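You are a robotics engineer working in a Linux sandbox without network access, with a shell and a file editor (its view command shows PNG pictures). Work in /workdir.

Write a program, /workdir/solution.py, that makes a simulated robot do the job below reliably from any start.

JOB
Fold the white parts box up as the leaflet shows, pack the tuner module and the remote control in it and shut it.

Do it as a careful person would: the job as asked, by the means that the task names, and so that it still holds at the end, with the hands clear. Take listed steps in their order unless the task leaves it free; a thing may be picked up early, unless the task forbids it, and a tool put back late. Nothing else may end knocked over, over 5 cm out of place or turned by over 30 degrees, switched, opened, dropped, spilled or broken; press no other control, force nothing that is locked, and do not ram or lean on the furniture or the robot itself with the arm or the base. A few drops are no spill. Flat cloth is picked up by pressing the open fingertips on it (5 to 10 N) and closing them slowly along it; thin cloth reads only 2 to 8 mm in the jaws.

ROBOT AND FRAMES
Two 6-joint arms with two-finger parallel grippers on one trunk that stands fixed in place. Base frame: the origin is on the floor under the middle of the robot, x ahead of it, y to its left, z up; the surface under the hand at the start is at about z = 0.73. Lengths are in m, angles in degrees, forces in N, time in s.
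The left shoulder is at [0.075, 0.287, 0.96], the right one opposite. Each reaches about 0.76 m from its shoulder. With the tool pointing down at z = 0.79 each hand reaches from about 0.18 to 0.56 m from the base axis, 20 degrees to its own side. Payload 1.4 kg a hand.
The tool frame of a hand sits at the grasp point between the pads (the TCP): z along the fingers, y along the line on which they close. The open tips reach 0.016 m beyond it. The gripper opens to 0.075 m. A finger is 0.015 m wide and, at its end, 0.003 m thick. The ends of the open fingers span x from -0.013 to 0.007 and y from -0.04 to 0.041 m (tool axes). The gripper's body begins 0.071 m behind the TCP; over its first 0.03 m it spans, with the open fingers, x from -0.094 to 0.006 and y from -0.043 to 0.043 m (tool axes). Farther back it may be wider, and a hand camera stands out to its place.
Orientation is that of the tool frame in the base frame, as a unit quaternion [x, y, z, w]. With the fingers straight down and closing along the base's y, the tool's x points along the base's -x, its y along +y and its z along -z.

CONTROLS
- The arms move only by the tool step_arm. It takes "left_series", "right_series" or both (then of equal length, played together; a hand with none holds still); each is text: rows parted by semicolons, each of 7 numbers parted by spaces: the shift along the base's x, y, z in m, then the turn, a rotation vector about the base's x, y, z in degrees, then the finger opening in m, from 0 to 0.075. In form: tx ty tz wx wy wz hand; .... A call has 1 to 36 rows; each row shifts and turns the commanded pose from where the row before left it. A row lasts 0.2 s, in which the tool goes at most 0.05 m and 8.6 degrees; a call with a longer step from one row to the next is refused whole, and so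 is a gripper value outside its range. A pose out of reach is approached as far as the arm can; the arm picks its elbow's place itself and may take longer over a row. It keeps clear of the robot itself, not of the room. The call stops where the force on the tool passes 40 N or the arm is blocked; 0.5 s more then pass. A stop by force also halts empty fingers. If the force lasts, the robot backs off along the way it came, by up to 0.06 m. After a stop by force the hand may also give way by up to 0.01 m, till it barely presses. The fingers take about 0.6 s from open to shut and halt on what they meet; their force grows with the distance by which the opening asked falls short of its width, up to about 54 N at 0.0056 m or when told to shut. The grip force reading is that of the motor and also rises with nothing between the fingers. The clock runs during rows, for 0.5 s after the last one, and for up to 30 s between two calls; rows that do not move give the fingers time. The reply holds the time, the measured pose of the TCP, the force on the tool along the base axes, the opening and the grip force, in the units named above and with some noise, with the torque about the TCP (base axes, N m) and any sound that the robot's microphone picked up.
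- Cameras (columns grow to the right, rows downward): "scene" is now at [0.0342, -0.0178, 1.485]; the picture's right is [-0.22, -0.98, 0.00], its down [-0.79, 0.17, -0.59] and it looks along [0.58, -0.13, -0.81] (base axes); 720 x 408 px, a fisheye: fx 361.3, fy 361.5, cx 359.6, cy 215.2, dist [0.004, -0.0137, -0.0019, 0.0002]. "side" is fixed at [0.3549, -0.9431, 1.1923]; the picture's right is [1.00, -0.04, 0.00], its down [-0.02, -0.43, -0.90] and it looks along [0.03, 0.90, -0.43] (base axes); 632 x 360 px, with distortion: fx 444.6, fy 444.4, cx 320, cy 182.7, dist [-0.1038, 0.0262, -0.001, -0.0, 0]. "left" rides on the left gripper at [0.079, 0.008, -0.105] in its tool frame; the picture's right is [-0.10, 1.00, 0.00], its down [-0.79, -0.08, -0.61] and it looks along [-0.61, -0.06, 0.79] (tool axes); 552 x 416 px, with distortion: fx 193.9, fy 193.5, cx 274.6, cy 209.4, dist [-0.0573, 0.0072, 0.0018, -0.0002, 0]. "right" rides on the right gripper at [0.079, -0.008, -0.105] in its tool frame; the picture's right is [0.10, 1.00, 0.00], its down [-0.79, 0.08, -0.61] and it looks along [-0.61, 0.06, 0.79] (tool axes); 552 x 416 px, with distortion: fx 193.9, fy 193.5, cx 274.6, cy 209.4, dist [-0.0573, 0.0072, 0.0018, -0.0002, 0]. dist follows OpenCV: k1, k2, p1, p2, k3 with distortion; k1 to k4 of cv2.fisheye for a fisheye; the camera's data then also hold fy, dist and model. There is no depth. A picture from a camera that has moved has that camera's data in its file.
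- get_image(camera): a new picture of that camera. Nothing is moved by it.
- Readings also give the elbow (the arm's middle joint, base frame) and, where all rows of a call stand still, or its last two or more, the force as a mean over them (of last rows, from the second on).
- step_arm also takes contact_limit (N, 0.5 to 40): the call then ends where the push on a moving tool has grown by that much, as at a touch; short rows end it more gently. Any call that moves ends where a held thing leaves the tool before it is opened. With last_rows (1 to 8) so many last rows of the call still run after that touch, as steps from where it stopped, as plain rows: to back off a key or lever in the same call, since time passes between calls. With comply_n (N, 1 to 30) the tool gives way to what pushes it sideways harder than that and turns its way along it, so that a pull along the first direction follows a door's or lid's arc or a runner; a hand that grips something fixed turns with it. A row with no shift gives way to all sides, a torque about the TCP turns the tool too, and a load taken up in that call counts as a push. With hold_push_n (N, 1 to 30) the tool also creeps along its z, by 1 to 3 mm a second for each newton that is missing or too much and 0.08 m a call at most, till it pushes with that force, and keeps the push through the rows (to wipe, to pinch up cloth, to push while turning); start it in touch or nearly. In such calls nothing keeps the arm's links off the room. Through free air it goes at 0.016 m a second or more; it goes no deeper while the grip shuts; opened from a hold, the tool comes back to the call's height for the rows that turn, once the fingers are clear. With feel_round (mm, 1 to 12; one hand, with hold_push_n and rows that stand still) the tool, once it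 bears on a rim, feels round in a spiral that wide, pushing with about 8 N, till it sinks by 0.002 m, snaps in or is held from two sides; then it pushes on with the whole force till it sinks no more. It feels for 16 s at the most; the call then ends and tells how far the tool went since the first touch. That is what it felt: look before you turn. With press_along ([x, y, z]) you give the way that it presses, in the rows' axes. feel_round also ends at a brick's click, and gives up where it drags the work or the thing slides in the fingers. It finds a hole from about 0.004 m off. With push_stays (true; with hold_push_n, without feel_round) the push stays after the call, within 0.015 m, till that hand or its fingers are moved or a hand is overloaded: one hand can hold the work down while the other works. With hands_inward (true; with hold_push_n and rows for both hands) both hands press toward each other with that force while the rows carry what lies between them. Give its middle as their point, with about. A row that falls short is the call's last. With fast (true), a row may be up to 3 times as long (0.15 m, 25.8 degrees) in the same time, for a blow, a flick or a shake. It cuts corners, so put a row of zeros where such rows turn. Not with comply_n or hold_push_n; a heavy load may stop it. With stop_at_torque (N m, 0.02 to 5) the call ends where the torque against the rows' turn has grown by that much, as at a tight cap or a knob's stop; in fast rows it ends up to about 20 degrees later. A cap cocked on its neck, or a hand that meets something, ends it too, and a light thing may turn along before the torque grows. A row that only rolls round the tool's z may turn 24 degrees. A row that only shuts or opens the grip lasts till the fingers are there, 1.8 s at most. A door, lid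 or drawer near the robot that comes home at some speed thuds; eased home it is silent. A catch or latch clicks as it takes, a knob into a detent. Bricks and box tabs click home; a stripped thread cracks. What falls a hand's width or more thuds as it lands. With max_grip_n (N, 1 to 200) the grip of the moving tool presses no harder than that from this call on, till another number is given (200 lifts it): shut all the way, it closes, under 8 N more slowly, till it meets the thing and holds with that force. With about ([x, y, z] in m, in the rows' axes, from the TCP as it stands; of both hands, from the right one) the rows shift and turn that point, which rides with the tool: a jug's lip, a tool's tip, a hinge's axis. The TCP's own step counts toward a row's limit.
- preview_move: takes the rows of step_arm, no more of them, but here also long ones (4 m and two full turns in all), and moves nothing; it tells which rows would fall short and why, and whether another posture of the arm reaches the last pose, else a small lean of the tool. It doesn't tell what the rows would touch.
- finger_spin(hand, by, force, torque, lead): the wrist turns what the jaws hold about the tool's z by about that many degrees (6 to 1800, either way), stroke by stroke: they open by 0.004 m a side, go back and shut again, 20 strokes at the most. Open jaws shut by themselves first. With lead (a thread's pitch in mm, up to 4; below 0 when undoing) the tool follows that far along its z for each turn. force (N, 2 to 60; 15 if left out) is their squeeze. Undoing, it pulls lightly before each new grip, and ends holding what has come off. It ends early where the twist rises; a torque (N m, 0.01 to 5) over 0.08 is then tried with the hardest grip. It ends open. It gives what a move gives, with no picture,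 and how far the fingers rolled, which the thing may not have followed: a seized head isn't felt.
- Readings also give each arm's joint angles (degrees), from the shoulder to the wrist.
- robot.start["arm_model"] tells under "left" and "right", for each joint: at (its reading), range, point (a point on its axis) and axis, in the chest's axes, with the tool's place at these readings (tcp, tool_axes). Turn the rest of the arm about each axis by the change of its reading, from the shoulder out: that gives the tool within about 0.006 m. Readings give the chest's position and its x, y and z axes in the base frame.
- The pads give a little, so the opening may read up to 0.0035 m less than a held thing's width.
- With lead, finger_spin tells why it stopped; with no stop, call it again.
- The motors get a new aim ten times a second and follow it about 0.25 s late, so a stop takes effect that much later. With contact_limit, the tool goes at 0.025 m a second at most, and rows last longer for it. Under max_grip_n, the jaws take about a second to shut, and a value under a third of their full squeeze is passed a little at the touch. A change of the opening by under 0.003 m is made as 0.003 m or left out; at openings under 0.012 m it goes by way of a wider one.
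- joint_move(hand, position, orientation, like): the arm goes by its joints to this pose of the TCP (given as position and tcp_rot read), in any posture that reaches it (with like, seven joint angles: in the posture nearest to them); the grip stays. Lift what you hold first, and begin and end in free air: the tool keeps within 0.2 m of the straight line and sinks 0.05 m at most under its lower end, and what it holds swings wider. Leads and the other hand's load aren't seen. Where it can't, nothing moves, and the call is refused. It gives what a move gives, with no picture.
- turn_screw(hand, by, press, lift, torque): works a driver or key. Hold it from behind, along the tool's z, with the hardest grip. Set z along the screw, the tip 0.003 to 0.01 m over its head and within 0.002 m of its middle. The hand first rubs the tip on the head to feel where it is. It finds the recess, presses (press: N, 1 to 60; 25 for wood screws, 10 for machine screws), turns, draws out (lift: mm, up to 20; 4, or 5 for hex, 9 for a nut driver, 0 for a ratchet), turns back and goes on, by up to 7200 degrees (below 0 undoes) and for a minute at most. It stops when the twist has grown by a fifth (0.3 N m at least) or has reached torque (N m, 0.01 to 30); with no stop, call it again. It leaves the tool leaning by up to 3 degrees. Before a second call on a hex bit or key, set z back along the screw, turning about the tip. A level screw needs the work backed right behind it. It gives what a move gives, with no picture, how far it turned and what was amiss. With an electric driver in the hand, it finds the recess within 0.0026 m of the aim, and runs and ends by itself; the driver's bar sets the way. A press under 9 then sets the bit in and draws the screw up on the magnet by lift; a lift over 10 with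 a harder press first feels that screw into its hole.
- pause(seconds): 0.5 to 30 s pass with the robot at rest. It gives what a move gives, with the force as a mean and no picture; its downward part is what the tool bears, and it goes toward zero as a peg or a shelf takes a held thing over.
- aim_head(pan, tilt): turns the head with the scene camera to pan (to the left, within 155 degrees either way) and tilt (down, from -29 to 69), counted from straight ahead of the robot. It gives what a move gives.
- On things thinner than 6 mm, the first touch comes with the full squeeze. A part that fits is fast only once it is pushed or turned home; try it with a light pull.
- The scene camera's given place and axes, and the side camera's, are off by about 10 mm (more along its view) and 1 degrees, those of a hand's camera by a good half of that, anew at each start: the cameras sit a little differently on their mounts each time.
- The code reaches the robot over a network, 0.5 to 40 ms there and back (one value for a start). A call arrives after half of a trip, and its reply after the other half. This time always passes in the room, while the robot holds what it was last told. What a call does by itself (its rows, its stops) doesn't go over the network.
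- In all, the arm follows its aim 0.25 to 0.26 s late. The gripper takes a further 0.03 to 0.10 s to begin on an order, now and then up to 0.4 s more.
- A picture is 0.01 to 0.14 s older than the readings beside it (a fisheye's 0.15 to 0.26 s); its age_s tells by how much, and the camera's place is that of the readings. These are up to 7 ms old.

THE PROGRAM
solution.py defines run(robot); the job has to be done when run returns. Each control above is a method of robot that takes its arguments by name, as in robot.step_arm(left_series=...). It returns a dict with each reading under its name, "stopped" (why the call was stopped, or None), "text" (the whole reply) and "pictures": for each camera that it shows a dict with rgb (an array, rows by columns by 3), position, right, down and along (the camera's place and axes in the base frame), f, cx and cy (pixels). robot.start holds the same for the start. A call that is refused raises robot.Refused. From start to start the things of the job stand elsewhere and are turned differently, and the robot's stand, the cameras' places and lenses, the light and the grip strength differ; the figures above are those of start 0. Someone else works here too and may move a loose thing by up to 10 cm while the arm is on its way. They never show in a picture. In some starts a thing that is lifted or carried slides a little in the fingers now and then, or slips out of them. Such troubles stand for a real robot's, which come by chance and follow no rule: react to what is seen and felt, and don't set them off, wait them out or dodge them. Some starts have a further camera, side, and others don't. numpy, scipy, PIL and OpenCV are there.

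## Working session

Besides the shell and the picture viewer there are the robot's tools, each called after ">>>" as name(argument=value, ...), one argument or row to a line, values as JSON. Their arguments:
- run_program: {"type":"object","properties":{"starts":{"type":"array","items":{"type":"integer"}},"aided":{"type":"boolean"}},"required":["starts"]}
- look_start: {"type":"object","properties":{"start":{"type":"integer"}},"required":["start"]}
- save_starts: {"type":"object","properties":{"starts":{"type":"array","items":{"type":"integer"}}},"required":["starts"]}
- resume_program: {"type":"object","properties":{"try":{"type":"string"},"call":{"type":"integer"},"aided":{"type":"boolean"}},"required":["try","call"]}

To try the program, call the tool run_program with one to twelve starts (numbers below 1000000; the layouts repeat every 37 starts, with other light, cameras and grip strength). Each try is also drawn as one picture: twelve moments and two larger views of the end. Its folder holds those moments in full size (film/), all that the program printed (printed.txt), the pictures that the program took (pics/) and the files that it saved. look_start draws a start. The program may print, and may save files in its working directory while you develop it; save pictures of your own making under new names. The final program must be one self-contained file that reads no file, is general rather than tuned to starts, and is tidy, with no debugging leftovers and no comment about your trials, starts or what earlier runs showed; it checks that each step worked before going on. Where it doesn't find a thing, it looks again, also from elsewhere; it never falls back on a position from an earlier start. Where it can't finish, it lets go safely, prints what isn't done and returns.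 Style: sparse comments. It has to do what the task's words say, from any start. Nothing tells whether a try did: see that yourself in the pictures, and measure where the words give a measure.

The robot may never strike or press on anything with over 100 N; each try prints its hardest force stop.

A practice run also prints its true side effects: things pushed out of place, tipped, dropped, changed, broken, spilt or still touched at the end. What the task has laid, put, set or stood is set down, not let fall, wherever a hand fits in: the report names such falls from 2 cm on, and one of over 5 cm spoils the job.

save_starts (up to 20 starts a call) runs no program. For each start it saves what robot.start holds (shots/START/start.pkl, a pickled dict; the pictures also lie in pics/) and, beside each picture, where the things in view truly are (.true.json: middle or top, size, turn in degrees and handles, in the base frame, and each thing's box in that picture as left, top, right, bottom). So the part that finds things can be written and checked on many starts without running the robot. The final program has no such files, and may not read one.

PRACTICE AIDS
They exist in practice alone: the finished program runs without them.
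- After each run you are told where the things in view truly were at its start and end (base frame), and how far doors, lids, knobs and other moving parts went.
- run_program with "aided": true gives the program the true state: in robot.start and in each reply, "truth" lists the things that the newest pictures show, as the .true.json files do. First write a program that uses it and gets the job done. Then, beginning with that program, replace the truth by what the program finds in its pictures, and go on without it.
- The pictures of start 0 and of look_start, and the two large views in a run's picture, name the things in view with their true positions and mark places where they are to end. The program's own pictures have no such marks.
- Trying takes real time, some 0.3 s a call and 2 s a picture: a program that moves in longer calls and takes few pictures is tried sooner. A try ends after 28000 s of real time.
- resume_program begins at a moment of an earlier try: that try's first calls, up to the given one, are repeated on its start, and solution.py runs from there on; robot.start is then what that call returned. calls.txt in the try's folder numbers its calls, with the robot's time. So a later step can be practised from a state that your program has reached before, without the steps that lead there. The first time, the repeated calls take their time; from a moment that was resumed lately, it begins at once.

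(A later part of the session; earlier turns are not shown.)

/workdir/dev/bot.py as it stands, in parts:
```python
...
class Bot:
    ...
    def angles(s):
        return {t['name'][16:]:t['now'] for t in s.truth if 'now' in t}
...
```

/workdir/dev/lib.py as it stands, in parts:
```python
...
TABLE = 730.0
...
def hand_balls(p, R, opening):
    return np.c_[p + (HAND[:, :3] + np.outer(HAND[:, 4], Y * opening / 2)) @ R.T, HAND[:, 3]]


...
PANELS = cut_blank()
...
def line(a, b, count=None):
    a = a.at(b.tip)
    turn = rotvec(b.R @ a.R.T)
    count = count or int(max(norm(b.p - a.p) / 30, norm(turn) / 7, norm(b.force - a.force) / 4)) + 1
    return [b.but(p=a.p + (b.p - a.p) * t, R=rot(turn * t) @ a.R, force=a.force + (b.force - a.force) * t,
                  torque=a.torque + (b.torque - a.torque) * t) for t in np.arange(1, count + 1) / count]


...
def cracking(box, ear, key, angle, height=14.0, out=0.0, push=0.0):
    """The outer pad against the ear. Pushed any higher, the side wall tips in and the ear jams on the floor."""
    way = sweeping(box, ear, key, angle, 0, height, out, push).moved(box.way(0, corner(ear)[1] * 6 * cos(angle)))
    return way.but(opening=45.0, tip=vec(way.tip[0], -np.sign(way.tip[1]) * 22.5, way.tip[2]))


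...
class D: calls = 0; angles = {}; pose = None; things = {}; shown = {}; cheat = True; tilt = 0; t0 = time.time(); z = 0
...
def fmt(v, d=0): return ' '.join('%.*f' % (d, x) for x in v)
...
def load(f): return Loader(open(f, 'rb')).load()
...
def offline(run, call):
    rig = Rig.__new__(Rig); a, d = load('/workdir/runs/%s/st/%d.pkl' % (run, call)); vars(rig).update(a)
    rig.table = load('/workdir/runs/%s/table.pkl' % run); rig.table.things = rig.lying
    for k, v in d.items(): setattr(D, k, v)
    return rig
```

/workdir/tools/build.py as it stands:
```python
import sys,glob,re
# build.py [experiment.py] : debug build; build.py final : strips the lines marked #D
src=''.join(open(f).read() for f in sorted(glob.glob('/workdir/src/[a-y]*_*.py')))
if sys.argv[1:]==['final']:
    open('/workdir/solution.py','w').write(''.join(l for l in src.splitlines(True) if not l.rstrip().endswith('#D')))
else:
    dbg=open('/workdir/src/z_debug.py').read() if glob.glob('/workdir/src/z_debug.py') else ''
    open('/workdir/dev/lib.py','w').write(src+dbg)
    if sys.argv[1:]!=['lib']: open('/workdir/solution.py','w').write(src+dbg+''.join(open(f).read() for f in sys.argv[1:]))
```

```bash
cd /workdir && cat src/c_see.py src/cb_table.py
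```

```text
# ---------------------------------------------------------------- seeing

class Camera:
    def __init__(self, picture):
        self.rgb = np.asarray(picture['rgb'])
        self.develop()
        self.p = vec(*picture['position']) * 1000
        self.R = self.square([picture[k] for k in ('right', 'down', 'along')])
        self.f, self.centre = vec(picture['f'], picture.get('fy', picture['f'])), vec(picture['cx'], picture['cy'])
        self.k = vec(*picture.get('dist', [0] * 5))
        self.fisheye = picture.get('model') == 'fisheye'

    def develop(self):
        self.red, green, self.blue = cv2.split(cv2.GaussianBlur(self.rgb.astype(np.float32), (0, 0), 0.7))
        self.grey = (self.red + green + self.blue) / 3
        self.light = np.log(self.grey + 8)
        self.warmth = (self.red - self.blue) / (self.red + self.blue + 10)

    @staticmethod
    def square(axes):
        u, _, v = np.linalg.svd(np.array(axes, float).T)
        return u @ v

    def placed(self, p, R):
        cam = copy.copy(self)
        cam.p, cam.R = p, R
        return cam

    def shifted(self, x):
        return self.placed(self.p + self.R @ x[:3], self.R @ rot(x[3:]))

    def project(self, points):
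        x, y, z = np.moveaxis((points - self.p) @ self.R, -1, 0)
        k = self.k
        if self.fisheye:
            r = np.hypot(x, y) + 1e-9
            t = np.arctan2(r, z)
            scale = t * np.polyval([*k[3::-1], 1], t * t) / r
            u, v = x * scale, y * scale
        else:
            z = np.maximum(z, 0.1)
            x, y = x / z, y / z
            r = np.minimum(x * x + y * y, 5.0)
            scale = 1 + r * (k[0] + r * (k[1] + r * k[4]))
            u = x * scale + 2 * k[2] * x * y + k[3] * (r + 2 * x * x)
            v = y * scale + k[2] * (r + 2 * y * y) + 2 * k[3] * x * y
        return np.stack([u, v], -1) * self.f + self.centre

    def sees(self, points, border=4):
        size = np.array(self.rgb.shape[1::-1])
        view, at = points - self.p, self.project(points)
        ahead = view @ self.R[:, 2] > 0.35 * norm(view, axis=-1)
        return ahead & (at > border).all(-1) & (at < size - 1 - border).all(-1)

    def across(self, points, along):
        """Where edges lie in the picture, the normals there, and their pixels per mm."""
        at = self.project(points)
        t = self.project(points + along) - at
        size = norm(t, axis=-1) + 1e-9
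        return at, t[:, ::-1] * (-1, 1) / size[:, None], size


def sample(image, at):
    return map_coordinates(image, [at[..., 1], at[..., 0]], order=1, mode='nearest')


def peak(slopes, scores, steps):
    i = np.clip(scores.argmax(1), 1, slopes.shape[1] - 2)
    rows = np.arange(len(i))
    a, b, c = slopes[rows, i - 1], slopes[rows, i], slopes[rows, i + 1]
    return scores[rows, i], steps[i] + 0.5 * np.clip(0.5 * (a - c) / np.minimum(a - 2 * b + c, -1e-6), -1, 1)


def hidden(eye, rays, far, balls):
    centres, found = balls[:, :3] - eye, np.zeros(len(rays), bool)
    grazing = np.sqrt(np.maximum(dot(centres, centres) - balls[:, 3] ** 2, 0))
    for i in range(0, len(rays), 4000):
        along = rays[i:i + 4000] @ centres.T
        found[i:i + 4000] = ((along > grazing) & (along < far[i:i + 4000, None])).any(1)
    return found


def fit_mount(picture, hand):
    """The pose of a hand's camera in its tool frame, from the edges of the open fingers."""
    s = 1 if hand == 'left' else -1
    axes = [(-0.0975 * s, 0.9952, 0), (-0.787, -0.077 * s, -0.6121), (-0.6092, -0.0598 * s, 0.7908)]
    first = Camera(picture).placed(vec(79.4, s * 7.8, -104.9), Camera.square(axes))
    corners = np.array([(7.14, 18.78, -42), (6.15, 7.48, -12.32), (6.15, 2.74, 14.46), (6.15, 0, 14.46),
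                        (-6.12, 0, 14.46), (-34.49, 0.78, -20)]) + Y * OPEN / 2
    spread = (np.linspace(0.1, 0.9, 12), np.linspace(0.15, 0.85, 10), [0.5] * 3, (0.35, 0.5, 0.65),
              np.linspace(0.1, 0.9, 12))
    edges = [((a + (b - a) * t) * (1, side, 1), side * (b - a) * (1, side, 1) / 100)
             for side in (1, -1) for a, b, ts in zip(corners, corners[1:], spread) for t in ts]
    points, along = map(np.array, zip(*edges))
    grey = first.grey
    soft = np.log(cv2.GaussianBlur(grey, (0, 0), 1.2) + 5)
    normals = first.across(points, along)[1]
    lateral = np.arange(-18, 18.1, 1.5)
    shifts = np.array(list(itertools.product(lateral, lateral, np.arange(-27, 27.1, 3))))
    at = first.project(points - (shifts @ first.R.T)[:, None])
    scores = np.clip(sample(soft, at + 2.5 * normals) - sample(soft, at - 2.5 * normals), -0.3, 0.6).mean(1)
    x, sigma = np.r_[shifts[scores.argmax()], ZERO], np.repeat((6, 0.55), 3)
    for reach in (3, 2, 2):
        at, normals, _ = first.shifted(x).across(points, along)
        steps = np.arange(-reach - 1, reach + 1.01, 0.5)
        profile = sample(grey, at[:, None] + normals[:, None] * steps[:, None])
        slopes = profile[:, 2:] - profile[:, :-2]
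        strength, offset = peak(slopes, slopes, steps[1:-1])
        seen, ok = at + normals * offset[:, None], strength > 6

        def misfit(x):
            return np.r_[dot(first.shifted(x).project(points) - seen, normals)[ok], x / sigma * 0.5]
        x = least_squares(misfit, x, loss='cauchy', f_scale=0.5, x_scale=sigma).x
    cam = first.shifted(x)
    return cam.p, cam.R


class Outline:
    """The edges of the white faces that a camera should see: against brown, or faintly against other faces."""

    def __init__(self, cam, shape, balls, table, skip=()):
        points, face = shape.on(RIM_PANEL, RIM), shape.R[RIM_PANEL, :, 2]
        out = np.einsum('nij,nj->ni', shape.R[RIM_PANEL], RIM_OUT)
        face = face * np.sign(dot(cam.p - points, face))[:, None]
        points = points + face * CARD / 2
        far = norm(points - cam.p, axis=1)
        rays = (points - cam.p) / far[:, None]
        along = np.cross(face, out)
        beside = np.cross(rays, along)
        beside *= (np.sign(dot(beside, out)) / (norm(beside, axis=1) + 1e-9))[:, None]
        pixel = far / cam.f[0]
        i = np.flatnonzero(cam.sees(points) & (-dot(rays, face) * 40 > 4 * pixel) & (abs(dot(rays, along)) < 0.95))
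        i = i[~hidden(cam.p, rays[i], far[i], balls) & ~np.isin(RIM_PANEL[i], [NAMES.index(name) for name in skip])]
        probes = rays[i] + beside[i] * vec(-2.5, 1, 4)[:, None, None] / cam.f[0]
        hits = shape.hits(cam.p, probes.reshape(-1, 3)).reshape(len(NAMES), 3, -1)
        hits[RIM_PANEL[i], :, np.arange(len(i))] = np.inf
        inside, close, outside = hits.min(0)
        ground = points[i, 0] + rays[i, 0] * (points[i, 2] - TABLE) / np.maximum(-rays[i, 2], 1e-6)
        free, shaded = np.isinf(close) & np.isinf(outside), (face[i, 2] < 0.3) & (dot(face, shape.R[RIM_PANEL, :, 2])[i] < 0)
        brown = free & (rays[i, 2] < -0.15) & (ground > table[0]) & (ground < table[1]) & (face[i, 2] > -0.3)
        brown |= RIM_CUT[i] & (-dot(rays[i], out[i]) * CARD > 2.2 * pixel[i])
        faint = RIM_CUT[i] & np.isfinite(outside) & (abs(dot(shape.R[hits[:, 2].argmin(0), :, 2], face[i])) < 0.8)
        faint |= free & (points[i, 2] > TABLE + 8)
        brown &= ~(shaded & (points[i, 2] < TABLE + 8))
        keep = (np.minimum(inside, close) > far[i] - 3) & (brown | faint)
        i, self.brown = i[keep], brown[keep]
        self.points, self.panel, self.pixel = points[i], RIM_PANEL[i], pixel[i]
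        self.at, normals, size = cam.across(self.points, along[i])
        self.normals = normals * np.sign(dot(normals, cam.project(self.points + beside[i]) - self.at))[:, None]
        self.weight = np.minimum(size * 6 / 5, 1) * np.where(self.brown, 1, 0.6)

    def contrast(self, cam, at, reach):
        """From -0.5 to 1, how much the picture looks like these edges at these places."""
        step = self.normals * np.reshape(reach, (-1, 1))
        warmer = (sample(cam.warmth, at + step) - sample(cam.warmth, at - step)) / 0.15
        inner, middle, outer = (sample(cam.light, at + step * t) for t in (-1, 0.3, 1))
        change = np.maximum(abs(outer - inner), np.minimum(inner, outer) - middle) / 0.15
        return np.clip(np.where(self.brown, warmer, change), -0.5, 1)

    def measure(self, cam, reach):
        """How far out from each place the edge lies in the picture, and whether it was found."""
        steps = np.arange(-reach - 3, reach + 3.01, 0.5)
        at = self.at[:, None] + self.normals[:, None] * steps[:, None]
        red, blue, warmth, light = (sample(image, at) for image in (cam.red, cam.blue, cam.warmth, cam.light))
        browner = np.maximum(blue[:, :-2] - blue[:, 2:], 0.8 * (red[:, 2:] - red[:, :-2]))[:, 5:-5]
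        slopes = np.where(self.brown[:, None], browner, 120 * abs(light[:, :-2] - light[:, 2:])[:, 5:-5])
        fits = np.where(self.brown[:, None], warmth[:, 9:-3] - warmth[:, 1:-11] > 0.05, reach <= 5)
        strength, offset = peak(slopes, slopes * fits, steps[6:-6])
        return offset + 0.28 * self.brown, (strength > 4) & (abs(offset) < reach)


SLOTS = {'left': slice(0, 6), 'right': slice(6, 12), 'scene': slice(12, 18), 'box': slice(18, 21)}
CREASES = slice(21, None)
DRIFT = vec(0.2, 0.2, 0.25, 0.45, 0.35, 0.35)
# Ways to fit a picture: how far the box may have moved, the grids to search, the reaches of the edge search.
NEAR = ((0, (), (8, 5, 3, 2)), (4, ((15, 4, 3),), (5, 3, 2)), (8, (), (30, 20, 12, 6, 3, 2)),
        (16, ((40, 8, 6), (8, 3, 2)), (14, 8, 5, 3, 2)))
FAR = (*NEAR[:2], NEAR[3], (60, ((120, 30, 12), (18, 8, 5), (6, 3, 2)), (8, 5, 3, 2)))
ANYWHERE = [(100, ((span, 180, step), (24, 12, 6), (8, 3, 2)), (8, 5, 3, 2)) for span, step in ((165, 15), (220, 11))]


class Belief:
    """A Kalman filter over the errors of the joint readings and of the scene camera, the box's place
    and the angles of its creases."""

    def __init__(self, mounts):
        self.mounts, self.table = mounts, (180.0, 570.0)
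        sigma = np.r_[[1, 1.5, 2, 2.5, 2, 2] * 2, 8, 8, 15, 1, 1, 1, 100, 100, 90, [0.3] * (len(NAMES) - 1)]
        self.x, self.P = np.zeros(len(sigma)), np.diag(sigma ** 2)
        self.x[SLOTS['box']] = 420, 60, 180

    def shape(self, x=None):
        x = self.x if x is None else x
        return Shape(*x[SLOTS['box']], dict(zip(NAMES[1:], x[CREASES])))

    def doubt(self, slot, sigma):
        i = np.arange(len(self.x))[slot]
        self.P[i, i] += np.square(sigma)

    def expect(self, name, angle, sigma):
        i = CREASES.start + NAMES.index(name) - 1
        self.P[i], self.P[:, i] = 0, 0
        self.x[i], self.P[i, i] = angle, sigma ** 2

    def camera(self, name, cam, q, x=None):
        error = (self.x if x is None else x)[SLOTS[name]]
        if name == 'scene':
            return cam.shifted(error)
        (p, R), (place, turn) = forward(name, q + error), self.mounts[name]
        return cam.placed(p + R @ place, R @ turn)

    def search(self, cam, balls, skip, x, span, turn, step):
        """The best place of the box on a grid about its supposed one."""
        shape = self.shape(x)
        edge = Outline(cam, shape, balls, self.table, skip)
        line = np.arange(-(span // step), span // step + 1) * step
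        shifts = np.array(list(itertools.product(line, line, [0])))
        normals, best = edge.normals, (-np.inf, None)
        for yaw in np.arange(-(turn // (step * 0.4)), turn // (step * 0.4) + 1) * step * 0.4:
            points = (edge.points - shape.origin) @ rot(Z * yaw).T + shape.origin
            if turn > 20:
                edge.normals = normals @ rot(Z * yaw)[:2, :2]
            reach = np.clip(0.9 * step / edge.pixel, 2, 12)
            scores = edge.contrast(cam, cam.project(points + shifts[:, None]), reach) @ edge.weight
            scores = scores / (edge.weight.sum() + 1) - 0.03 * (norm(shifts, axis=1) / span) ** 2
            if scores.max() > best[0]:
                best = scores.max(), (*shifts[scores.argmax(), :2], yaw)
        x[SLOTS['box']] += best[1]

    def scan(self, cam, balls, x, i):
        """The best angle of one crease, which may be far from the expected one."""
        mean, sigma = self.x[i], self.P[i, i] ** 0.5
        least = -90 if 'ear' in NAMES[i - CREASES.start + 1] else 0
        angles, scores = np.arange(least, min(mean + 3 * sigma, 130), 2.5), []
        for x[i] in angles:
            edge = Outline(cam, self.shape(x), balls, self.table)
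            reach = np.clip(1.6 / edge.pixel, 1.5, 3)
            scores.append((edge.contrast(cam, edge.at, reach) - 0.4) @ edge.weight)
        x[i] = angles[np.argmax(scores - np.minimum(0.5 * ((angles - mean) / sigma) ** 2, 4))]

    def slopes(self, name, cam, q, x, edge):
        shape = self.shape(x)
        pull = np.stack([dot(cam.project(edge.points + d * 0.1) - edge.at, edge.normals) for d in (X, Y, Z)], 1) * 10

        def turning(centres, axes):
            return np.radians(dot(np.cross(axes, edge.points[:, None] - centres), pull[:, None]))
        J = np.zeros((len(pull), len(x)))
        J[:, SLOTS['box']] = np.c_[pull[:, :2], turning(shape.origin[None], Z[None])]
        pivots, axes = (np.array([PANELS[n][k] for n in NAMES[1:]]) for k in (1, 2))
        panels = np.arange(1, len(NAMES))
        J[:, CREASES] = turning(shape.on(panels, pivots), np.einsum('nij,nj->ni', shape.R[1:], axes)) * HANGS[edge.panel]
        if name == 'scene':
            J[:, SLOTS[name]] = -np.c_[pull @ cam.R, turning(cam.p[None], cam.R.T)]
        else:
            J[:, SLOTS[name]] = -turning(*chain(name, q + x[SLOTS[name]])[:2])
        return J

    def refine(self, name, raw, q, balls, skip, x, reaches, moved):
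        prior = self.P.copy()
        prior[SLOTS['box'], SLOTS['box']] += np.diag(vec(moved, moved, moved / 3) ** 2)
        prior = np.linalg.inv(prior)
        for reach in reaches:
            cam = self.camera(name, raw, q, x)
            edge = Outline(cam, self.shape(x), balls, self.table, skip)
            offset, found = edge.measure(cam, reach)
            J, dx = self.slopes(name, cam, q, x, edge), np.zeros(len(x))
            for _ in range(5):
                misfit = offset - J @ dx
                w = found * edge.weight / (1 + (misfit / max(0.6, reach / 4)) ** 2) / 1.5 ** 2
                information = prior + J.T * w @ J
                dx = np.linalg.solve(information, J.T @ (w * offset) + prior @ (self.x - x))
            x = x + dx
        good = edge.weight[found & (abs(misfit) < 1.2)].sum()
        return good / (edge.weight.sum() + 15), x, np.linalg.inv(information), moved

    def update(self, name, raw, q, balls, efforts=NEAR, least=0.45):
        """Takes in a picture, unless too small a share of the box's edges is found in it."""
        if name in HANDS:
            self.doubt(SLOTS[name], DRIFT)
        self.doubt(CREASES, np.where(self.x[CREASES] > 5, 0.7, 0.05))
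        loose = {i: panel for i, panel in enumerate(NAMES[1:], CREASES.start) if self.P[i, i] > 6.5 ** 2}
        skip, tries, before = [child for panel in loose.values() for child in family(panel)], [], self.x.copy()
        for moved, grids, reaches in efforts:
            x = self.x.copy()
            for grid in grids:
                self.search(self.camera(name, raw, q), balls, skip, x, *grid)
            tries.append(self.refine(name, raw, q, balls, skip, x, reaches, moved))
            if tries[-1][0] > 0.7:
                break
        self.share, x, P, moved = max(tries, key=lambda t: t[0] - 0.01 * t[3] ** 0.5)
        if loose:
            for i in list(loose) * min(len(loose), 2):
                self.scan(self.camera(name, raw, q, x), balls, x, i)
            self.x[list(loose)] = x[list(loose)]
            self.share, x, P, _ = self.refine(name, raw, q, balls, (), x, (4, 3, 2), moved)
        self.x, self.P = (x, P) if self.share > least else (before, self.P)
        return self.share > least

    def touch(self, hand, q, tip, height):
        """Takes in that a fingertip rests on something of known height."""
        self.doubt(SLOTS[hand], 2 * DRIFT)
        q, slope = q + self.x[SLOTS[hand]], np.zeros(len(self.x))
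        slope[SLOTS[hand]] = np.radians(jacobian(hand, q, tip)[2])
        (p, R), gain = forward(hand, q), self.P @ slope / (slope @ self.P @ slope + 1)
        self.x, self.P = self.x + gain * (height - (p + R @ tip)[2]), self.P - np.outer(gain, slope @ self.P)


class TopView:
    """A picture laid out on a level square: how grey and how light each place is, beside the wood."""

    def __init__(self, cam, shape, balls, centre, span, step):
        line = np.arange(-span, span + 1, step)
        self.step, self.points = step, centre + np.stack(np.meshgrid(line, line, [0], indexing='ij'), -1)[:, :, 0]
        points, size = self.points.reshape(-1, 3), (len(line), len(line))
        far = norm(points - cam.p, axis=1)
        rays, at = (points - cam.p) / far[:, None], cam.project(self.points)
        self.seen = (cam.sees(points) & ~hidden(cam.p, rays, far, balls)).reshape(size)
        hits = shape.hits(cam.p, rays)
        self.floor = self.seen & (np.isfinite(hits[0]) & (hits.argmin(0) == 0)).reshape(size)
        self.bare = self.seen & (self.distances(np.isfinite(hits.min(0)).reshape(size)) > 5)
        warmth, light = sample(cam.warmth, at), sample(cam.light, at)
        wood = self.bare & (warmth > np.percentile(warmth[self.seen], 80) - 0.08) if self.seen.any() else self.seen
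        wood = wood if wood.any() else np.ones(size, bool)
        self.grey = np.clip((np.median(warmth[wood]) - warmth - 0.04) / 0.12, 0, 1)
        self.light = light - np.median(light[wood])

    def distances(self, mask):
        return cv2.distanceTransform(np.uint8(~mask), cv2.DIST_L2, 5).clip(0, 1000) * self.step

    def mean_light(self, weight, radius):
        light, weight = (cv2.GaussianBlur(np.float32(image), (0, 0), radius / self.step) for image in (self.light * weight, weight))
        return light / (weight + 1e-3)

    def lookup(self, image, points):
        return sample(image, ((points - self.points[0, 0]) / self.step)[..., 1::-1])


class Thing:
    """Something to pack, and the Y of its place in the box. Its yaw is that of its long axis."""
    width = 42.0

    def __init__(self, name, length, dark, place):
        self.name, self.length, self.dark, self.place = name, length, dark, place
        self.p, self.yaw, self.packed = None, 0.0, False

    def corners(self, yaw):
        return np.array(list(itertools.product((-self.length / 2, self.length / 2), (-21, 21), [0]))) @ rot(Z * yaw).T

    def distance(self, points):
        local = abs((points - self.p - Z * 8) @ rot(Z * self.yaw)) - (self.length / 2 + 6, 21, 9)
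        return norm(np.maximum(local, 0), axis=-1)

    def match(self, view, cam, like, unlike, yaws):
        """The best fit of the silhouette: its score, place and yaw."""
        look = view.points.mean((0, 1)) - cam.p
        lean, half = look / -look[2] * 8, int(95 / view.step)
        found = []
        for yaw in yaws:
            corners = (np.r_[self.corners(yaw) + lean, self.corners(yaw) - lean][:, 1::-1] / view.step + half) * 16
            inside = np.zeros((2 * half + 1,) * 2, np.uint8)
            cv2.fillConvexPoly(inside, cv2.convexHull(np.int32(corners.round())), 1, cv2.LINE_8, 4)
            ring = (view.distances(inside > 0) <= 14) & (inside == 0)
            good, bad = (cv2.filter2D(np.float32(image), -1, np.float32(mask / mask.sum()))[half:-half, half:-half]
                         for image, mask in ((like, inside), (unlike, ring)))
            i, j = np.unravel_index((good - bad).argmax(), good.shape)
            found.append((good[i, j] - bad[i, j], view.points[i + half, j + half] * (1, 1, 0) + Z * TABLE, yaw))
        return max(found, key=lambda f: f[0])

    def seek(self, cam, shape, balls, edge, centre, span):
        """Looks for the thing on the table about this place, and keeps what it finds."""
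        yaws = np.arange(0, 180, 7.5)
        for span, step in ((span, 4), (24, 1.5)):
            view = TopView(cam, shape, balls, centre + Z * 8, span + 96, step)
            plain = view.bare & (view.points[..., 0] > edge - 10)
            dark = np.clip((view.mean_light(plain * (1 - view.grey), 35) - view.mean_light(plain * view.grey, 14)) / 0.3, 0, 1)
            like = plain * view.grey * (1 - 0.35 * abs(dark - self.dark))
            self.score, centre, yaw = self.match(view, cam, like, np.where(plain, view.grey, 0.4), yaws)
            yaws = yaw + np.arange(-12, 12.1, 1.5)
        if self.score > 0.5:
            self.p, self.yaw = centre, self.yaw + wrap(2 * (yaw - self.yaw)) / 2
        return self.score > 0.5


class Table:
    """Its front edge, how far each place is from tall things and from any clutter, and the things lying on it."""

    def __init__(self, cam, shape, balls):
        view = self.view = TopView(cam, shape, balls, vec(450, 0, TABLE), 750, 5)
        xs, ys = view.points[:, 0, 0], view.points[0, :, 1]
        strip = abs(ys) < 380
        light = np.array([np.median(row[bare]) if bare.sum() > 20 else 0 for row, bare in zip(view.light[:, strip], view.bare[:, strip])])
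        drops = (light[:-3] < light[3:] - 0.2) & (light[:-3] < -0.25) & (xs[3:] < shape.origin[0] - 40)
        self.edge = max(xs[:-3][drops], default=180) + 5
        strange = view.bare & (view.grey > 0.5) & (view.points[..., 0] > self.edge + 15)
        strange = np.uint8(strange & (view.distances(view.seen & ~view.bare) > 10))
        tall = cv2.morphologyEx(strange, cv2.MORPH_OPEN, np.ones((11, 11))) > 0
        self.tall, self.small = view.distances(tall), cv2.morphologyEx(strange, cv2.MORPH_OPEN, np.ones((2, 2))) > 0
        self.clutter, self.things = view.distances(self.small), []
        self.foot = min(view.points[tall & (abs(ys) < 250) & (xs > shape.origin[0])[:, None], 0], default=800)

    def single_out(self, thing):
        self.small &= norm(self.view.points - thing.p, axis=-1) > thing.length / 2 + 25
        self.clutter = self.view.distances(self.small)
        self.things.append(thing)

    def room(self, points):
        """How far points are from all that stands or lies here. The tall things lean back."""
        height = points[:, 2] - TABLE
        return np.min([self.view.lookup(self.tall, points - np.outer(height, X * 0.35)),
                       np.maximum(self.view.lookup(self.clutter, points), height - 45),
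                       *(thing.distance(points) for thing in self.things)], 0)
```

```bash
cd /workdir && cat > /tmp/q47.py <<'E'
import sys; sys.path.insert(0,'/workdir/dev')
from lib import *
import lib
for call, ear, hand, key in ((144,'right front ear','left',(-1,41,3,0)),(180,'right back ear','right',(-1,41,3,0)),(241,'right back ear','right',(-1,41,3,-20))):
    rig = offline('063_start47', call)
    rig.belief = load('/workdir/runs/063_start47/st/%d.pkl' % (call+2))[0]['belief']
    box = rig.box; angle = box.angles[ear]
    astride = lambda a,*s: cracking(box, ear, key, a, *s)
    above = astride(angle,85,25)
    ways = line(rig.arms[hand].way, above) + line(above, astride(angle, 8, 20), 5) + [astride(angle, 7, 10)] + [astride(a, 7 + a / 5, 0, 2) for a in np.linspace(angle, 70, 8)]
    print(ear, 'angle', angle, 'side', box.angles[PANELS[ear][0]], {k:round(v) for k,v in D.angles.items() if abs(v)>1})
    for i,w in enumerate(ways):
        b = hand_balls(w.p - w.R@w.tip, w.R, w.opening)
        print(i+1, fmt((w.p-box.origin)@box.axes), 'lowest', fmt([(b[:,2]-b[:,3]).min()-TABLE],1))
E
python tools/build.py lib && python /tmp/q47.py
```

```text
right front ear angle -29.943676432454946 side 86.45265607242673 {'right front ear': -30, 'right side': 87, 'right back ear': -30, 'left side': 84, 'left back ear': -4, 'left front ear': -4}
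1 61 -115 85 lowest 76.4
2 89 -113 85 lowest 76.4
3 117 -111 85 lowest 76.3
4 145 -109 85 lowest 76.3
5 144 -109 70 lowest 60.9
6 143 -109 54 lowest 45.5
7 142 -109 39 lowest 30.1
8 141 -109 23 lowest 14.7
9 140 -109 8 lowest -0.7
10 130 -109 7 lowest -1.7
11 120 -109 1 lowest -7.7
12 111 -114 4 lowest -2.5
13 101 -116 7 lowest 0.3
14 90 -115 10 lowest 3.2
15 80 -112 12 lowest 6.0
16 71 -105 15 lowest 8.9
17 64 -97 18 lowest 11.8
18 59 -86 21 lowest 14.6
right back ear angle -30.1463560752203 side 81.7519390708928 {'right front ear': 90, 'right side': 81, 'right back ear': -30, 'top': 1, 'left side': 84, 'left back ear': -4, 'left front ear': -4}
1 59 115 85 lowest 76.6
2 88 113 85 lowest 76.5
3 117 111 85 lowest 76.4
4 145 109 85 lowest 76.3
5 144 109 70 lowest 60.9
6 143 109 54 lowest 45.5
7 142 109 39 lowest 30.1
8 141 109 23 lowest 14.7
9 140 109 8 lowest -0.7
10 130 109 7 lowest -1.7
11 120 109 1 lowest -7.8
12 111 114 4 lowest -2.6
13 101 116 7 lowest 0.3
14 90 115 10 lowest 3.2
15 80 112 12 lowest 6.0
16 71 105 15 lowest 8.9
17 64 97 18 lowest 11.7
18 59 86 21 lowest 14.6
right back ear angle -23.02861101612289 side 83.47315637406324 {'right front ear': 90, 'right side': 83, 'right back ear': -23, 'top': 1, 'left side': 84, 'left back ear': -4, 'left front ear': -4}
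1 60 125 78 lowest 71.5
2 87 121 80 lowest 73.8
3 114 116 83 lowest 76.1
4 141 112 85 lowest 78.4
5 140 112 70 lowest 63.0
6 139 112 54 lowest 47.6
7 138 112 39 lowest 32.2
8 137 112 23 lowest 16.8
9 136 112 8 lowest 1.4
10 126 112 7 lowest 0.4
11 116 112 2 lowest -4.2
12 107 115 5 lowest -9.4
13 97 116 8 lowest -6.8
14 87 115 10 lowest -4.1
15 78 111 13 lowest -1.5
16 70 104 16 lowest 1.2
17 64 96 18 lowest 3.9
18 59 86 21 lowest 6.5
```

View /workdir/runs/063_start47/film.png

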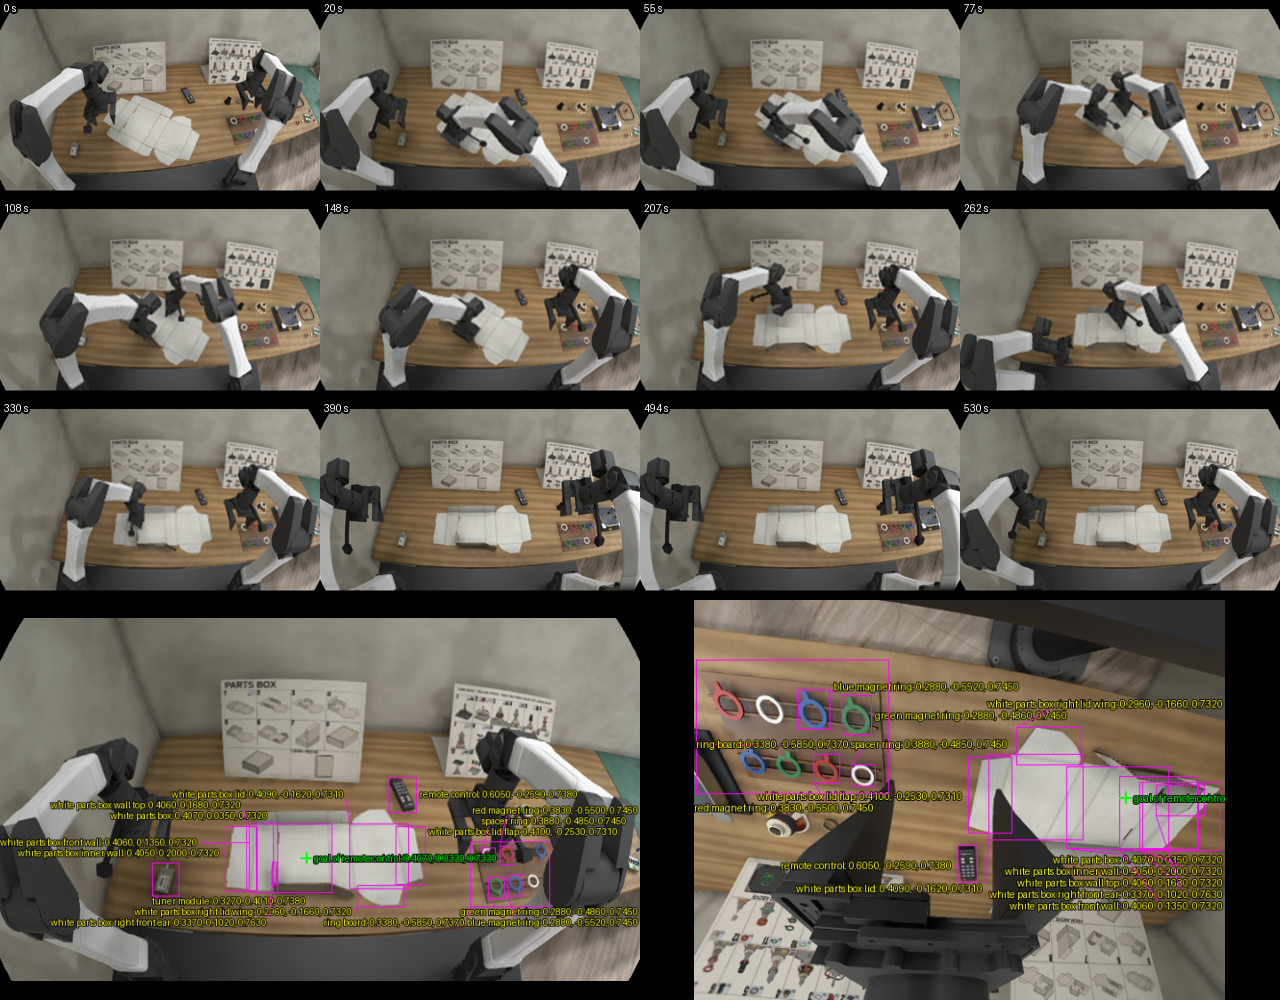

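```bash
cd /workdir && for d in runs/063_start*; do echo $d; grep -A4 -E "pressed .*side" $d/log.txt | grep -E "pressed|up \||VISION" | cut -c1-150; done 2>/dev/null | head -70
```

```text
runs/063_start37
55 pressed | l tip 59 -1 29 err 0 -1 0 F -4 0 -13 g 0.0 | Rside 148 RBear -30 RFear -30
56 up | l tip 119 1 89 err 2 1 -1 F 0 -1 2 g 0.0 | Rside 87 RBear -14 RFear -14
   58 VISION left True 0.74 -9.5 -5.1 -0.6 {'RFear': '-8/-14'}
   64 VISION left True 0.70 -9.5 -5.0 -0.7 {'RFear': '-8/-14'}
126 pressed | r tip -59 5 21 err -1 5 -8 F 4 -0 -11 g 0.0 | LBear -16 Lside 144 LFear -16
127 up | r tip -118 2 83 err 2 2 -7 F 0 1 3 g 0.0 | LBear -4 Lside 84 LFear -4
runs/063_start47
55 pressed | l tip 57 1 29 err -2 1 -0 F -4 0 -14 g 0.0 | RFear -38 Rside 150 RBear -38
56 up | l tip 118 -0 90 err 1 -0 0 F 1 -1 4 g 0.0 | RFear -17 Rside 88 RBear -17
   58 VISION left True 0.76 -8.1 -17.3 -1.8 {'RFear': '-8/-17', 'Rside': '78/88', 'RBear': '-8/-17'}
   63 VISION right True 0.86 -8.2 -17.1 -1.8 {'RBear': '-8/-17'}
69 pressed | l tip 54 3 23 err -4 3 -6 F -3 -0 -11 g 0.0 | RFear -61 Rside 156 RBear -61 | box moved -1 -3 0 tilt 0
70 up | l tip 116 -1 90 err -1 -1 -0 F 0 1 3 g 0.0 | RFear -30 Rside 92 RBear -30
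   72 VISION left True 0.75 -7.4 -17.2 -2.0 {'RFear': '-10/-30', 'Rside': '82/92', 'RBear': '-8/-30'}
   78 VISION left True 0.76 -6.6 -18.0 -2.1 {'RFear': '-15/-30', 'RBear': '-16/-30'}
133 pressed | l tip -60 -5 22 err -2 -5 -7 F 4 0 -11 g 0.0 | Lside 144 LBear -16 LFear -16
134 up | l tip -117 -1 84 err 2 -1 -6 F 0 -1 3 g 0.0 | Lside 84 LBear -4 LFear -4
   136 VISION left True 0.85 -4.7 -21.0 -3.3 {}
   141 VISION right True 0.80 -4.2 -20.8 -3.2 {}
runs/063_start49
47 pressed | l tip -56 -1 26 err 2 -1 -3 F 4 -0 -13 g 0.0 | LBear -30 LFear -30 Lside 147
48 up | l tip -115 -1 90 err 2 -1 0 F -1 0 4 g 0.0 | LBear -14 LFear -14 Lside 87
   50 VISION left True 0.66 3.4 -3.0 -1.7 {'LBear': '-8/-14'}
   56 VISION left True 0.68 3.5 -2.7 -1.8 {'Lside': '80/87'}
110 pressed | l tip 58 0 27 err -0 0 -3 F -4 0 -13 g 0.0 | RBear -24 Rside 146 RFear -23
111 up | l tip 116 -1 91 err -1 -1 1 F 1 1 5 g 0.0 | RBear -9 Rside 86 RFear -9
   113 VISION left True 0.71 7.2 -8.0 -1.3 {'Rside': '80/86'}
runs/063_start50
73 pressed | l tip 60 0 26 err 2 0 -3 F -4 -0 -14 g 0.0 | Rside 146 RFear -22 RBear -22
74 up | l tip 118 -1 91 err 1 -1 0 F 1 0 3 g 0.0 | Rside 86 RFear -8 RBear -8
137 pressed | r tip -59 4 22 err -1 4 -7 F 4 0 -11 g 0.0 | LBear -15 Lside 144 LFear -15
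138 up | r tip -118 1 86 err 2 1 -5 F 1 2 3 g 0.0 | LBear -2 Lside 84 LFear -2
runs/063_start55
54 pressed | r tip 57 45 26 err -1 0 -3 F -3 -0 -13 g 0.0 | RFear -28 RBear -28 Rside 147
55 up | r tip 117 45 89 err 0 -0 -1 F 1 -0 3 g 0.0 | RFear -13 RBear -13 Rside 86
   62 VISION left True 0.76 2.6 2.7 0.1 {'RFear': '-5/-13'}
116 pressed | l tip -60 -10 22 err -2 -10 -7 F 5 1 -10 g 0.0 | Lside 143 LBear -14 LFear -14
117 up | l tip -117 -2 84 err 3 -2 -6 F 1 -1 4 g 0.0 | Lside 84 LBear -1 LFear -1
   119 VISION left True 0.68 2.2 2.5 -0.3 {'RFear': '-1/-13', 'LBear': '-8/-1'}
   124 VISION right True 0.80 2.5 3.8 -0.2 {'RFear': '-2/-13'}
runs/063_start63
55 pressed | l tip 57 1 28 err -1 1 -1 F -4 -0 -14 g 0.0 | RFear -26 Rside 148 RBear -26
56 up | l tip 119 1 90 err 2 1 -0 F -0 0 3 g 0.0 | RFear -11 Rside 87 RBear -11
   58 VISION left True 0.80 0.2 -12.7 -2.1 {}
   64 VISION left True 0.77 0.5 -13.0 -2.1 {}
136 pressed | r tip -57 4 22 err 1 4 -7 F 4 -0 -12 g 0.0 | LBear -17 Lside 144 LFear -17
137 up | r tip -119 2 84 err 1 2 -6 F 0 1 2 g 0.0 | LBear -5 Lside 85 LFear -4
   139 VISION right True 0.84 2.9 -12.8 -2.3 {}
   145 VISION right True 0.83 2.9 -13.2 -2.2 {}
runs/063_start68
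56 pressed | l tip 58 2 26 err -1 2 -3 F -3 -1 -11 g 0.0 | RFear -27 Rside 146 RBear -27
57 up | l tip 116 1 86 err -1 1 -4 F 1 1 3 g 0.0 | RFear -12 Rside 86 RBear -12
119 pressed | l tip -57 1 27 err 1 1 -3 F 3 -0 -13 g 0.0 | LFear -21 Lside 146 LBear -21
120 up | l tip -117 0 90 err 0 0 -0 F -0 -0 5 g 0.0 | LFear -8 Lside 86 LBear -8
   122 VISION left True 0.66 0.9 -1.7 0.3 {'LFear': '0/-8'}
runs/063_start71
65 pressed | r tip 58 -5 24 err -0 -5 -5 F -4 1 -14 g 0.0 | RFear -20 Rside 145 RBear -20
66 up | r tip 117 -2 88 err -0 -2 -2 F 1 -1 3 g 0.0 | RFear -7 Rside 85 RBear -7
   73 VISION left False 0.55 1.0 -9.1 -1.6 {}
   74 VISION scene True 0.78 0.1 -8.9 -1.3 {}
128 pressed | l tip -60 1 26 err -2 1 -3 F 4 0 -13 g 0.0 | LBear -19 Lside 145 LFear -19
129 up | l tip -120 -0 89 err 0 -0 -1 F -0 -1 2 g 0.0 | LBear -6 Lside 85 LFear -6
```

```bash
cd /workdir && cat tools/sum.sh; for s in 50 55 63 71; do echo "--- $s"; grep -nE ">>|Trying|ROUTE|False|HOLD" runs/063_start$s/log.txt | cut -c1-230; done
```

```text
#!/bin/bash
# the unusual lines of each log of a run
for d in /workdir/runs/$1_*; do echo "-- ${d##*/}"; grep -E "Trying|Stopped|>>|ROUTE|packed|END|Trace|Error|folded" $d/log.txt | grep -v "heard: click, click" | cut -c1-${2:-200}; done
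--- 50
9:   33 >> ['stopped in row 12 (right hand): the force on the tool passed its limit at 40 N (the readings are from after the stop); the commanded pose is now the measured one'] ['0 0 -1', '5 3 1']
60:   275 >> ['heard: click, click'] 
75:   332 ROUTE left gaps 32 169 -11 at [27  0 25] of 28
76:   333 >> ['left hand out of reach, approached as far as the arm can: row 22 (row 22: the arm would meet the other arm; short by 0.03 m and 6.0 degrees)'] 
77:Trying again to crease the right wing: a move was cut short: out of reach.
82:   358 >> ['left hand out of reach, approached as far as the arm can: row 1 (row 1: the arm would meet the other arm; short by 0.011 m and 0.0 degrees)'] 
83:Trying again to crease the right wing: a move was cut short: out of reach.
96:   445 VISION right False 0.57 -7.1 1.2 1.3 {}
106:   468 VISION right False 0.36 -7.4 -4.6 1.6 {}
133:528 over 57 | r tip -2 28 89 err -2 -2 2 F -0 -1 -3 g 0.0 HOLD 1.6 | lid 57 back 91 | box moved -1 4 -2 tilt 0
134:529 ready | l tip -1 -96 123 err -1 -1 -0 F 0 0 -1 g 0.0 HOLD 3.0 |
135:530 58 54 1 | l tip 0 -86 110 err 0 2 -3 F 0 2 -1 g 0.0 HOLD 2.7 | flap 52 lid 59
136:530  | r tip -1 27 88 err -1 -3 1 F 0 -2 -4 g 0.0 HOLD 1.4 |
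137:531 58 85 1 | l tip -0 -72 91 err -0 -0 -1 F -0 3 1 g 0.0 HOLD 2.3 | flap 79
138:531  | r tip -1 27 88 err -1 -3 1 F 0 -2 -2 g 0.0 HOLD 0.6 |
139:532 57 110 1 | l tip 0 -55 81 err 0 -2 -3 F 0 5 -1 g 0.0 HOLD 1.7 | flap 103
140:532  | r tip -1 27 89 err -1 -3 1 F 1 -2 -0 g 0.0 HOLD 1.0 |
141:533 58 110 1 | l tip -0 -50 82 err -0 3 0 F 0 4 -1 g 0.0 HOLD 2.7 | flap 109
142:533  | r tip -1 27 89 err -1 -3 2 F -0 -3 -4 g 0.0 HOLD 0.6 |
143:534 64 4 350 60 | r tip 0 26 88 err 0 -1 5 F -1 -5 -9 g 0.0 HOLD 0.0 |
144:534  | l tip -0 -50 82 err -0 3 0 F 0 4 -1 g 0.0 HOLD 8.8 |
145:535 70 4 500 72 | r tip 1 22 78 err 1 -3 -1 F -1 -4 -11 g 0.0 HOLD 1.8 | flap 111 lid 72
147:536 76 4 650 80 | r tip 2 23 70 err 2 -0 -3 F -0 -4 -13 g 0.0 HOLD -0.7 | RBear 92 flap 105 lid 83 back 87 LBear 92
150:540 shut 92 | l tip 1 -39 58 err 1 -0 1 F -0 1 -3 g 0.0 HOLD 4.6 | RBear 93 flap 89 lid 91 back 90
152:   548 VISION left False 0.55 -8.2 6.6 0.3 {}
--- 55
69:   234 >> ['heard: click, click'] 
103:   399 VISION right False 0.52 2.8 -0.2 0.8 {'lid': '28/20'}
112:Trying again to pack the tuner module: the left hand does not reach its aim.
142:   477 >> ['stopped in row 4 (right hand): the held thing left the tool; the commanded pose is now the measured one'] ['0 0 -1', '-0 -0 0']
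143:Trying again to pack the remote control: a move was cut short: stopped in row 4 (right hand): the held thing left the tool; the commanded pose is now the measured one.
157:520 over 58 | r tip 1 29 88 err 1 -1 1 F 0 -1 -3 g 0.0 HOLD 1.3 | back 91 lid 56
158:521 ready | l tip 1 -95 119 err 1 -0 -1 F 0 -0 -0 g 0.0 HOLD 2.5 |
159:522 58 57 1 | l tip 0 -86 108 err 0 1 -2 F 0 2 -3 g 0.0 HOLD 3.3 | flap 56
160:522  | r tip 1 28 88 err 1 -2 0 F -0 -2 -3 g 0.0 HOLD 2.1 |
161:523 58 85 1 | l tip 0 -72 89 err 0 0 -2 F -0 2 3 g 0.0 HOLD 3.1 | flap 83
162:523  | r tip 1 28 87 err 1 -2 -0 F -0 -2 -3 g 0.0 HOLD -0.4 |
163:524 57 110 1 | l tip 1 -54 82 err 1 -2 -2 F 0 4 -1 g 0.0 HOLD 2.2 | flap 106
164:524  | r tip 1 28 88 err 1 -2 0 F -0 -2 -1 g 0.0 HOLD 1.3 |
165:525 58 110 1 | l tip 1 -51 81 err 1 1 -2 F 0 4 -0 g 0.0 HOLD 2.7 | flap 109
166:525  | r tip 1 28 88 err 1 -2 0 F 0 -3 -4 g 0.0 HOLD 0.7 |
167:526 64 4 350 59 | r tip 1 28 88 err 1 0 5 F 0 -5 -9 g 0.0 HOLD 1.3 |
168:526  | l tip 1 -51 80 err 1 2 -2 F 0 4 -0 g 0.0 HOLD 8.0 |
169:527 70 4 500 69 | r tip 1 24 79 err 1 -1 1 F 0 -5 -12 g 0.0 HOLD 0.8 | flap 114 lid 67
171:528 76 4 650 78 | r tip 1 24 71 err 1 0 -2 F -0 -4 -14 g 0.0 HOLD -0.2 | flap 108 back 88 lid 79
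174:532 shut 91 | l tip 1 -38 59 err 1 0 2 F -0 0 -1 g 0.0 HOLD 5.0 | flap 90 RBear 95 back 90 LBear 95 lid 90
176:   540 VISION left False 0.37 2.5 1.6 -0.2 {}
--- 63
29:   102 VISION left False 0.52 6.0 -11.9 -1.1 {'Lside': '29/9'}
96:   260 >> ['heard: click, click'] 
184:   467 SEEN remote right False 0.44 at 634 -357 err -37 7 0 z 0 tilt 0
185:Trying again to pack the remote control: the remote control is not where it was.
210:527 over 59 | r tip -2 26 90 err -2 -4 2 F -1 -1 -4 g 0.0 HOLD -1.4 | lid 57 back 91
211:528 ready | l tip 1 -96 122 err 1 -1 -2 F 0 -0 1 g 0.0 HOLD 3.1 |
212:529 58 53 1 | l tip 0 -87 112 err 0 0 -2 F 0 2 -3 g 0.0 HOLD -0.2 | flap 50
213:529  | r tip -2 26 90 err -2 -4 3 F 0 -1 -2 g 0.0 HOLD 1.6 |
214:530 58 85 1 | l tip 0 -74 90 err 0 -2 -2 F -0 3 2 g 0.0 HOLD 3.0 | flap 78 lid 60
215:530  | r tip -2 26 89 err -2 -4 2 F 0 -2 -3 g 0.0 HOLD -0.6 |
216:531 57 110 1 | l tip 1 -52 83 err 1 0 -1 F 0 4 -1 g 0.0 HOLD 2.2 | flap 106 lid 57
217:531  | r tip -2 27 92 err -2 -3 3 F 0 -2 -1 g 0.0 HOLD 2.1 |
218:532 58 110 1 | l tip 1 -51 81 err 1 2 -1 F -0 3 -0 g 0.0 HOLD 4.0 | flap 108
219:532  | r tip -2 26 90 err -2 -4 3 F -1 -4 -5 g 0.0 HOLD 2.2 |
220:533 64 4 350 59 | r tip -1 24 89 err -1 -3 6 F -2 -6 -12 g 0.0 HOLD -0.7 |
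222:534 70 4 500 73 | r tip 0 21 76 err 0 -4 -2 F -0 -4 -11 g 0.0 HOLD 0.6 | flap 111 lid 74 back 88
224:535 76 4 650 78 | r tip 1 22 72 err 1 -2 -2 F -1 -5 -15 g 0.0 HOLD 0.8 | flap 109 lid 80 RBear 91 LBear 91
227:538 shut 91 | l tip -0 -39 60 err -0 -1 -1 F 0 0 -0 g 0.0 HOLD 6.0 | flap 89 lid 91 RBear 91 LBear 91
229:   546 VISION left False 0.29 0.2 -11.7 -2.9 {}
--- 71
15:   73 VISION left False 0.55 1.0 -9.1 -1.6 {}
75:   261 >> ['stopped in row 12 (right hand): the held thing left the tool; the commanded pose is now the measured one'] ['1 0 -0', '0 0 1']
79:   267 >> ['heard: click, click'] 
113:   356 >> ['stopped in row 3 (left hand): the force on the tool passed its limit at 40 N (the readings are from after the stop); the commanded pose is now the measured one'] ['-0 -0 0', '-1 -0 0']
143:   440 VISION left False 0.49 -1.3 -13.9 -2.1 {}
190:531 over 56 | l tip -0 31 89 err -0 1 2 F -0 -1 -4 g 0.0 HOLD 0.4 | lid 53 back 90
191:532 ready | r tip -0 -95 121 err -0 -0 -1 F -0 -0 0 g 0.0 HOLD 3.6 |
192:533 58 55 1 | r tip -1 -88 110 err -1 -0 -2 F 0 2 -3 g 0.0 HOLD 4.3 | lid 55 flap 52
193:533  | l tip -1 29 88 err -1 -1 0 F -0 -3 -5 g 0.0 HOLD 3.2 |
194:534 58 85 1 | r tip -1 -72 89 err -1 -0 -2 F 0 3 -1 g 0.0 HOLD 4.2 | flap 82
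195:534  | l tip -1 29 88 err -1 -1 1 F -0 -3 -3 g 0.0 HOLD 2.4 |
196:535 57 110 1 | r tip -2 -54 81 err -2 -1 -3 F -0 5 -1 g 0.0 HOLD 2.9 | flap 104
197:535  | l tip -0 30 89 err -0 -1 1 F 0 -3 -2 g 0.0 HOLD 2.2 |
198:536 58 110 1 | r tip -2 -51 81 err -2 2 -1 F 0 3 -1 g 0.0 HOLD 2.9 | lid 53 flap 108
199:536  | l tip -0 30 89 err -0 -0 2 F -0 -3 -4 g 0.0 HOLD 2.8 |
200:537 64 4 350 59 | l tip -1 29 88 err -1 1 5 F -0 -5 -10 g 0.0 HOLD 1.3 |
201:537  | r tip -2 -51 81 err -2 2 -1 F 0 3 -1 g 0.0 HOLD 8.0 |
202:538 70 4 500 62 | l tip -1 27 85 err -1 2 7 F -0 -6 -15 g 0.0 HOLD -1.9 | lid 58
204:539 76 4 650 80 | l tip -1 23 70 err -1 -0 -3 F -0 -4 -15 g 0.0 HOLD -2.4 | lid 79 flap 106
207:543 shut 92 | r tip -1 -39 58 err -1 -1 0 F 0 2 -4 g 0.0 HOLD 4.5 | lid 92 back 90 LBear 93 flap 88 RBear 93
209:   551 VISION right False 0.42 -0.9 -12.3 -1.1 {'lid': '88/94'}
```

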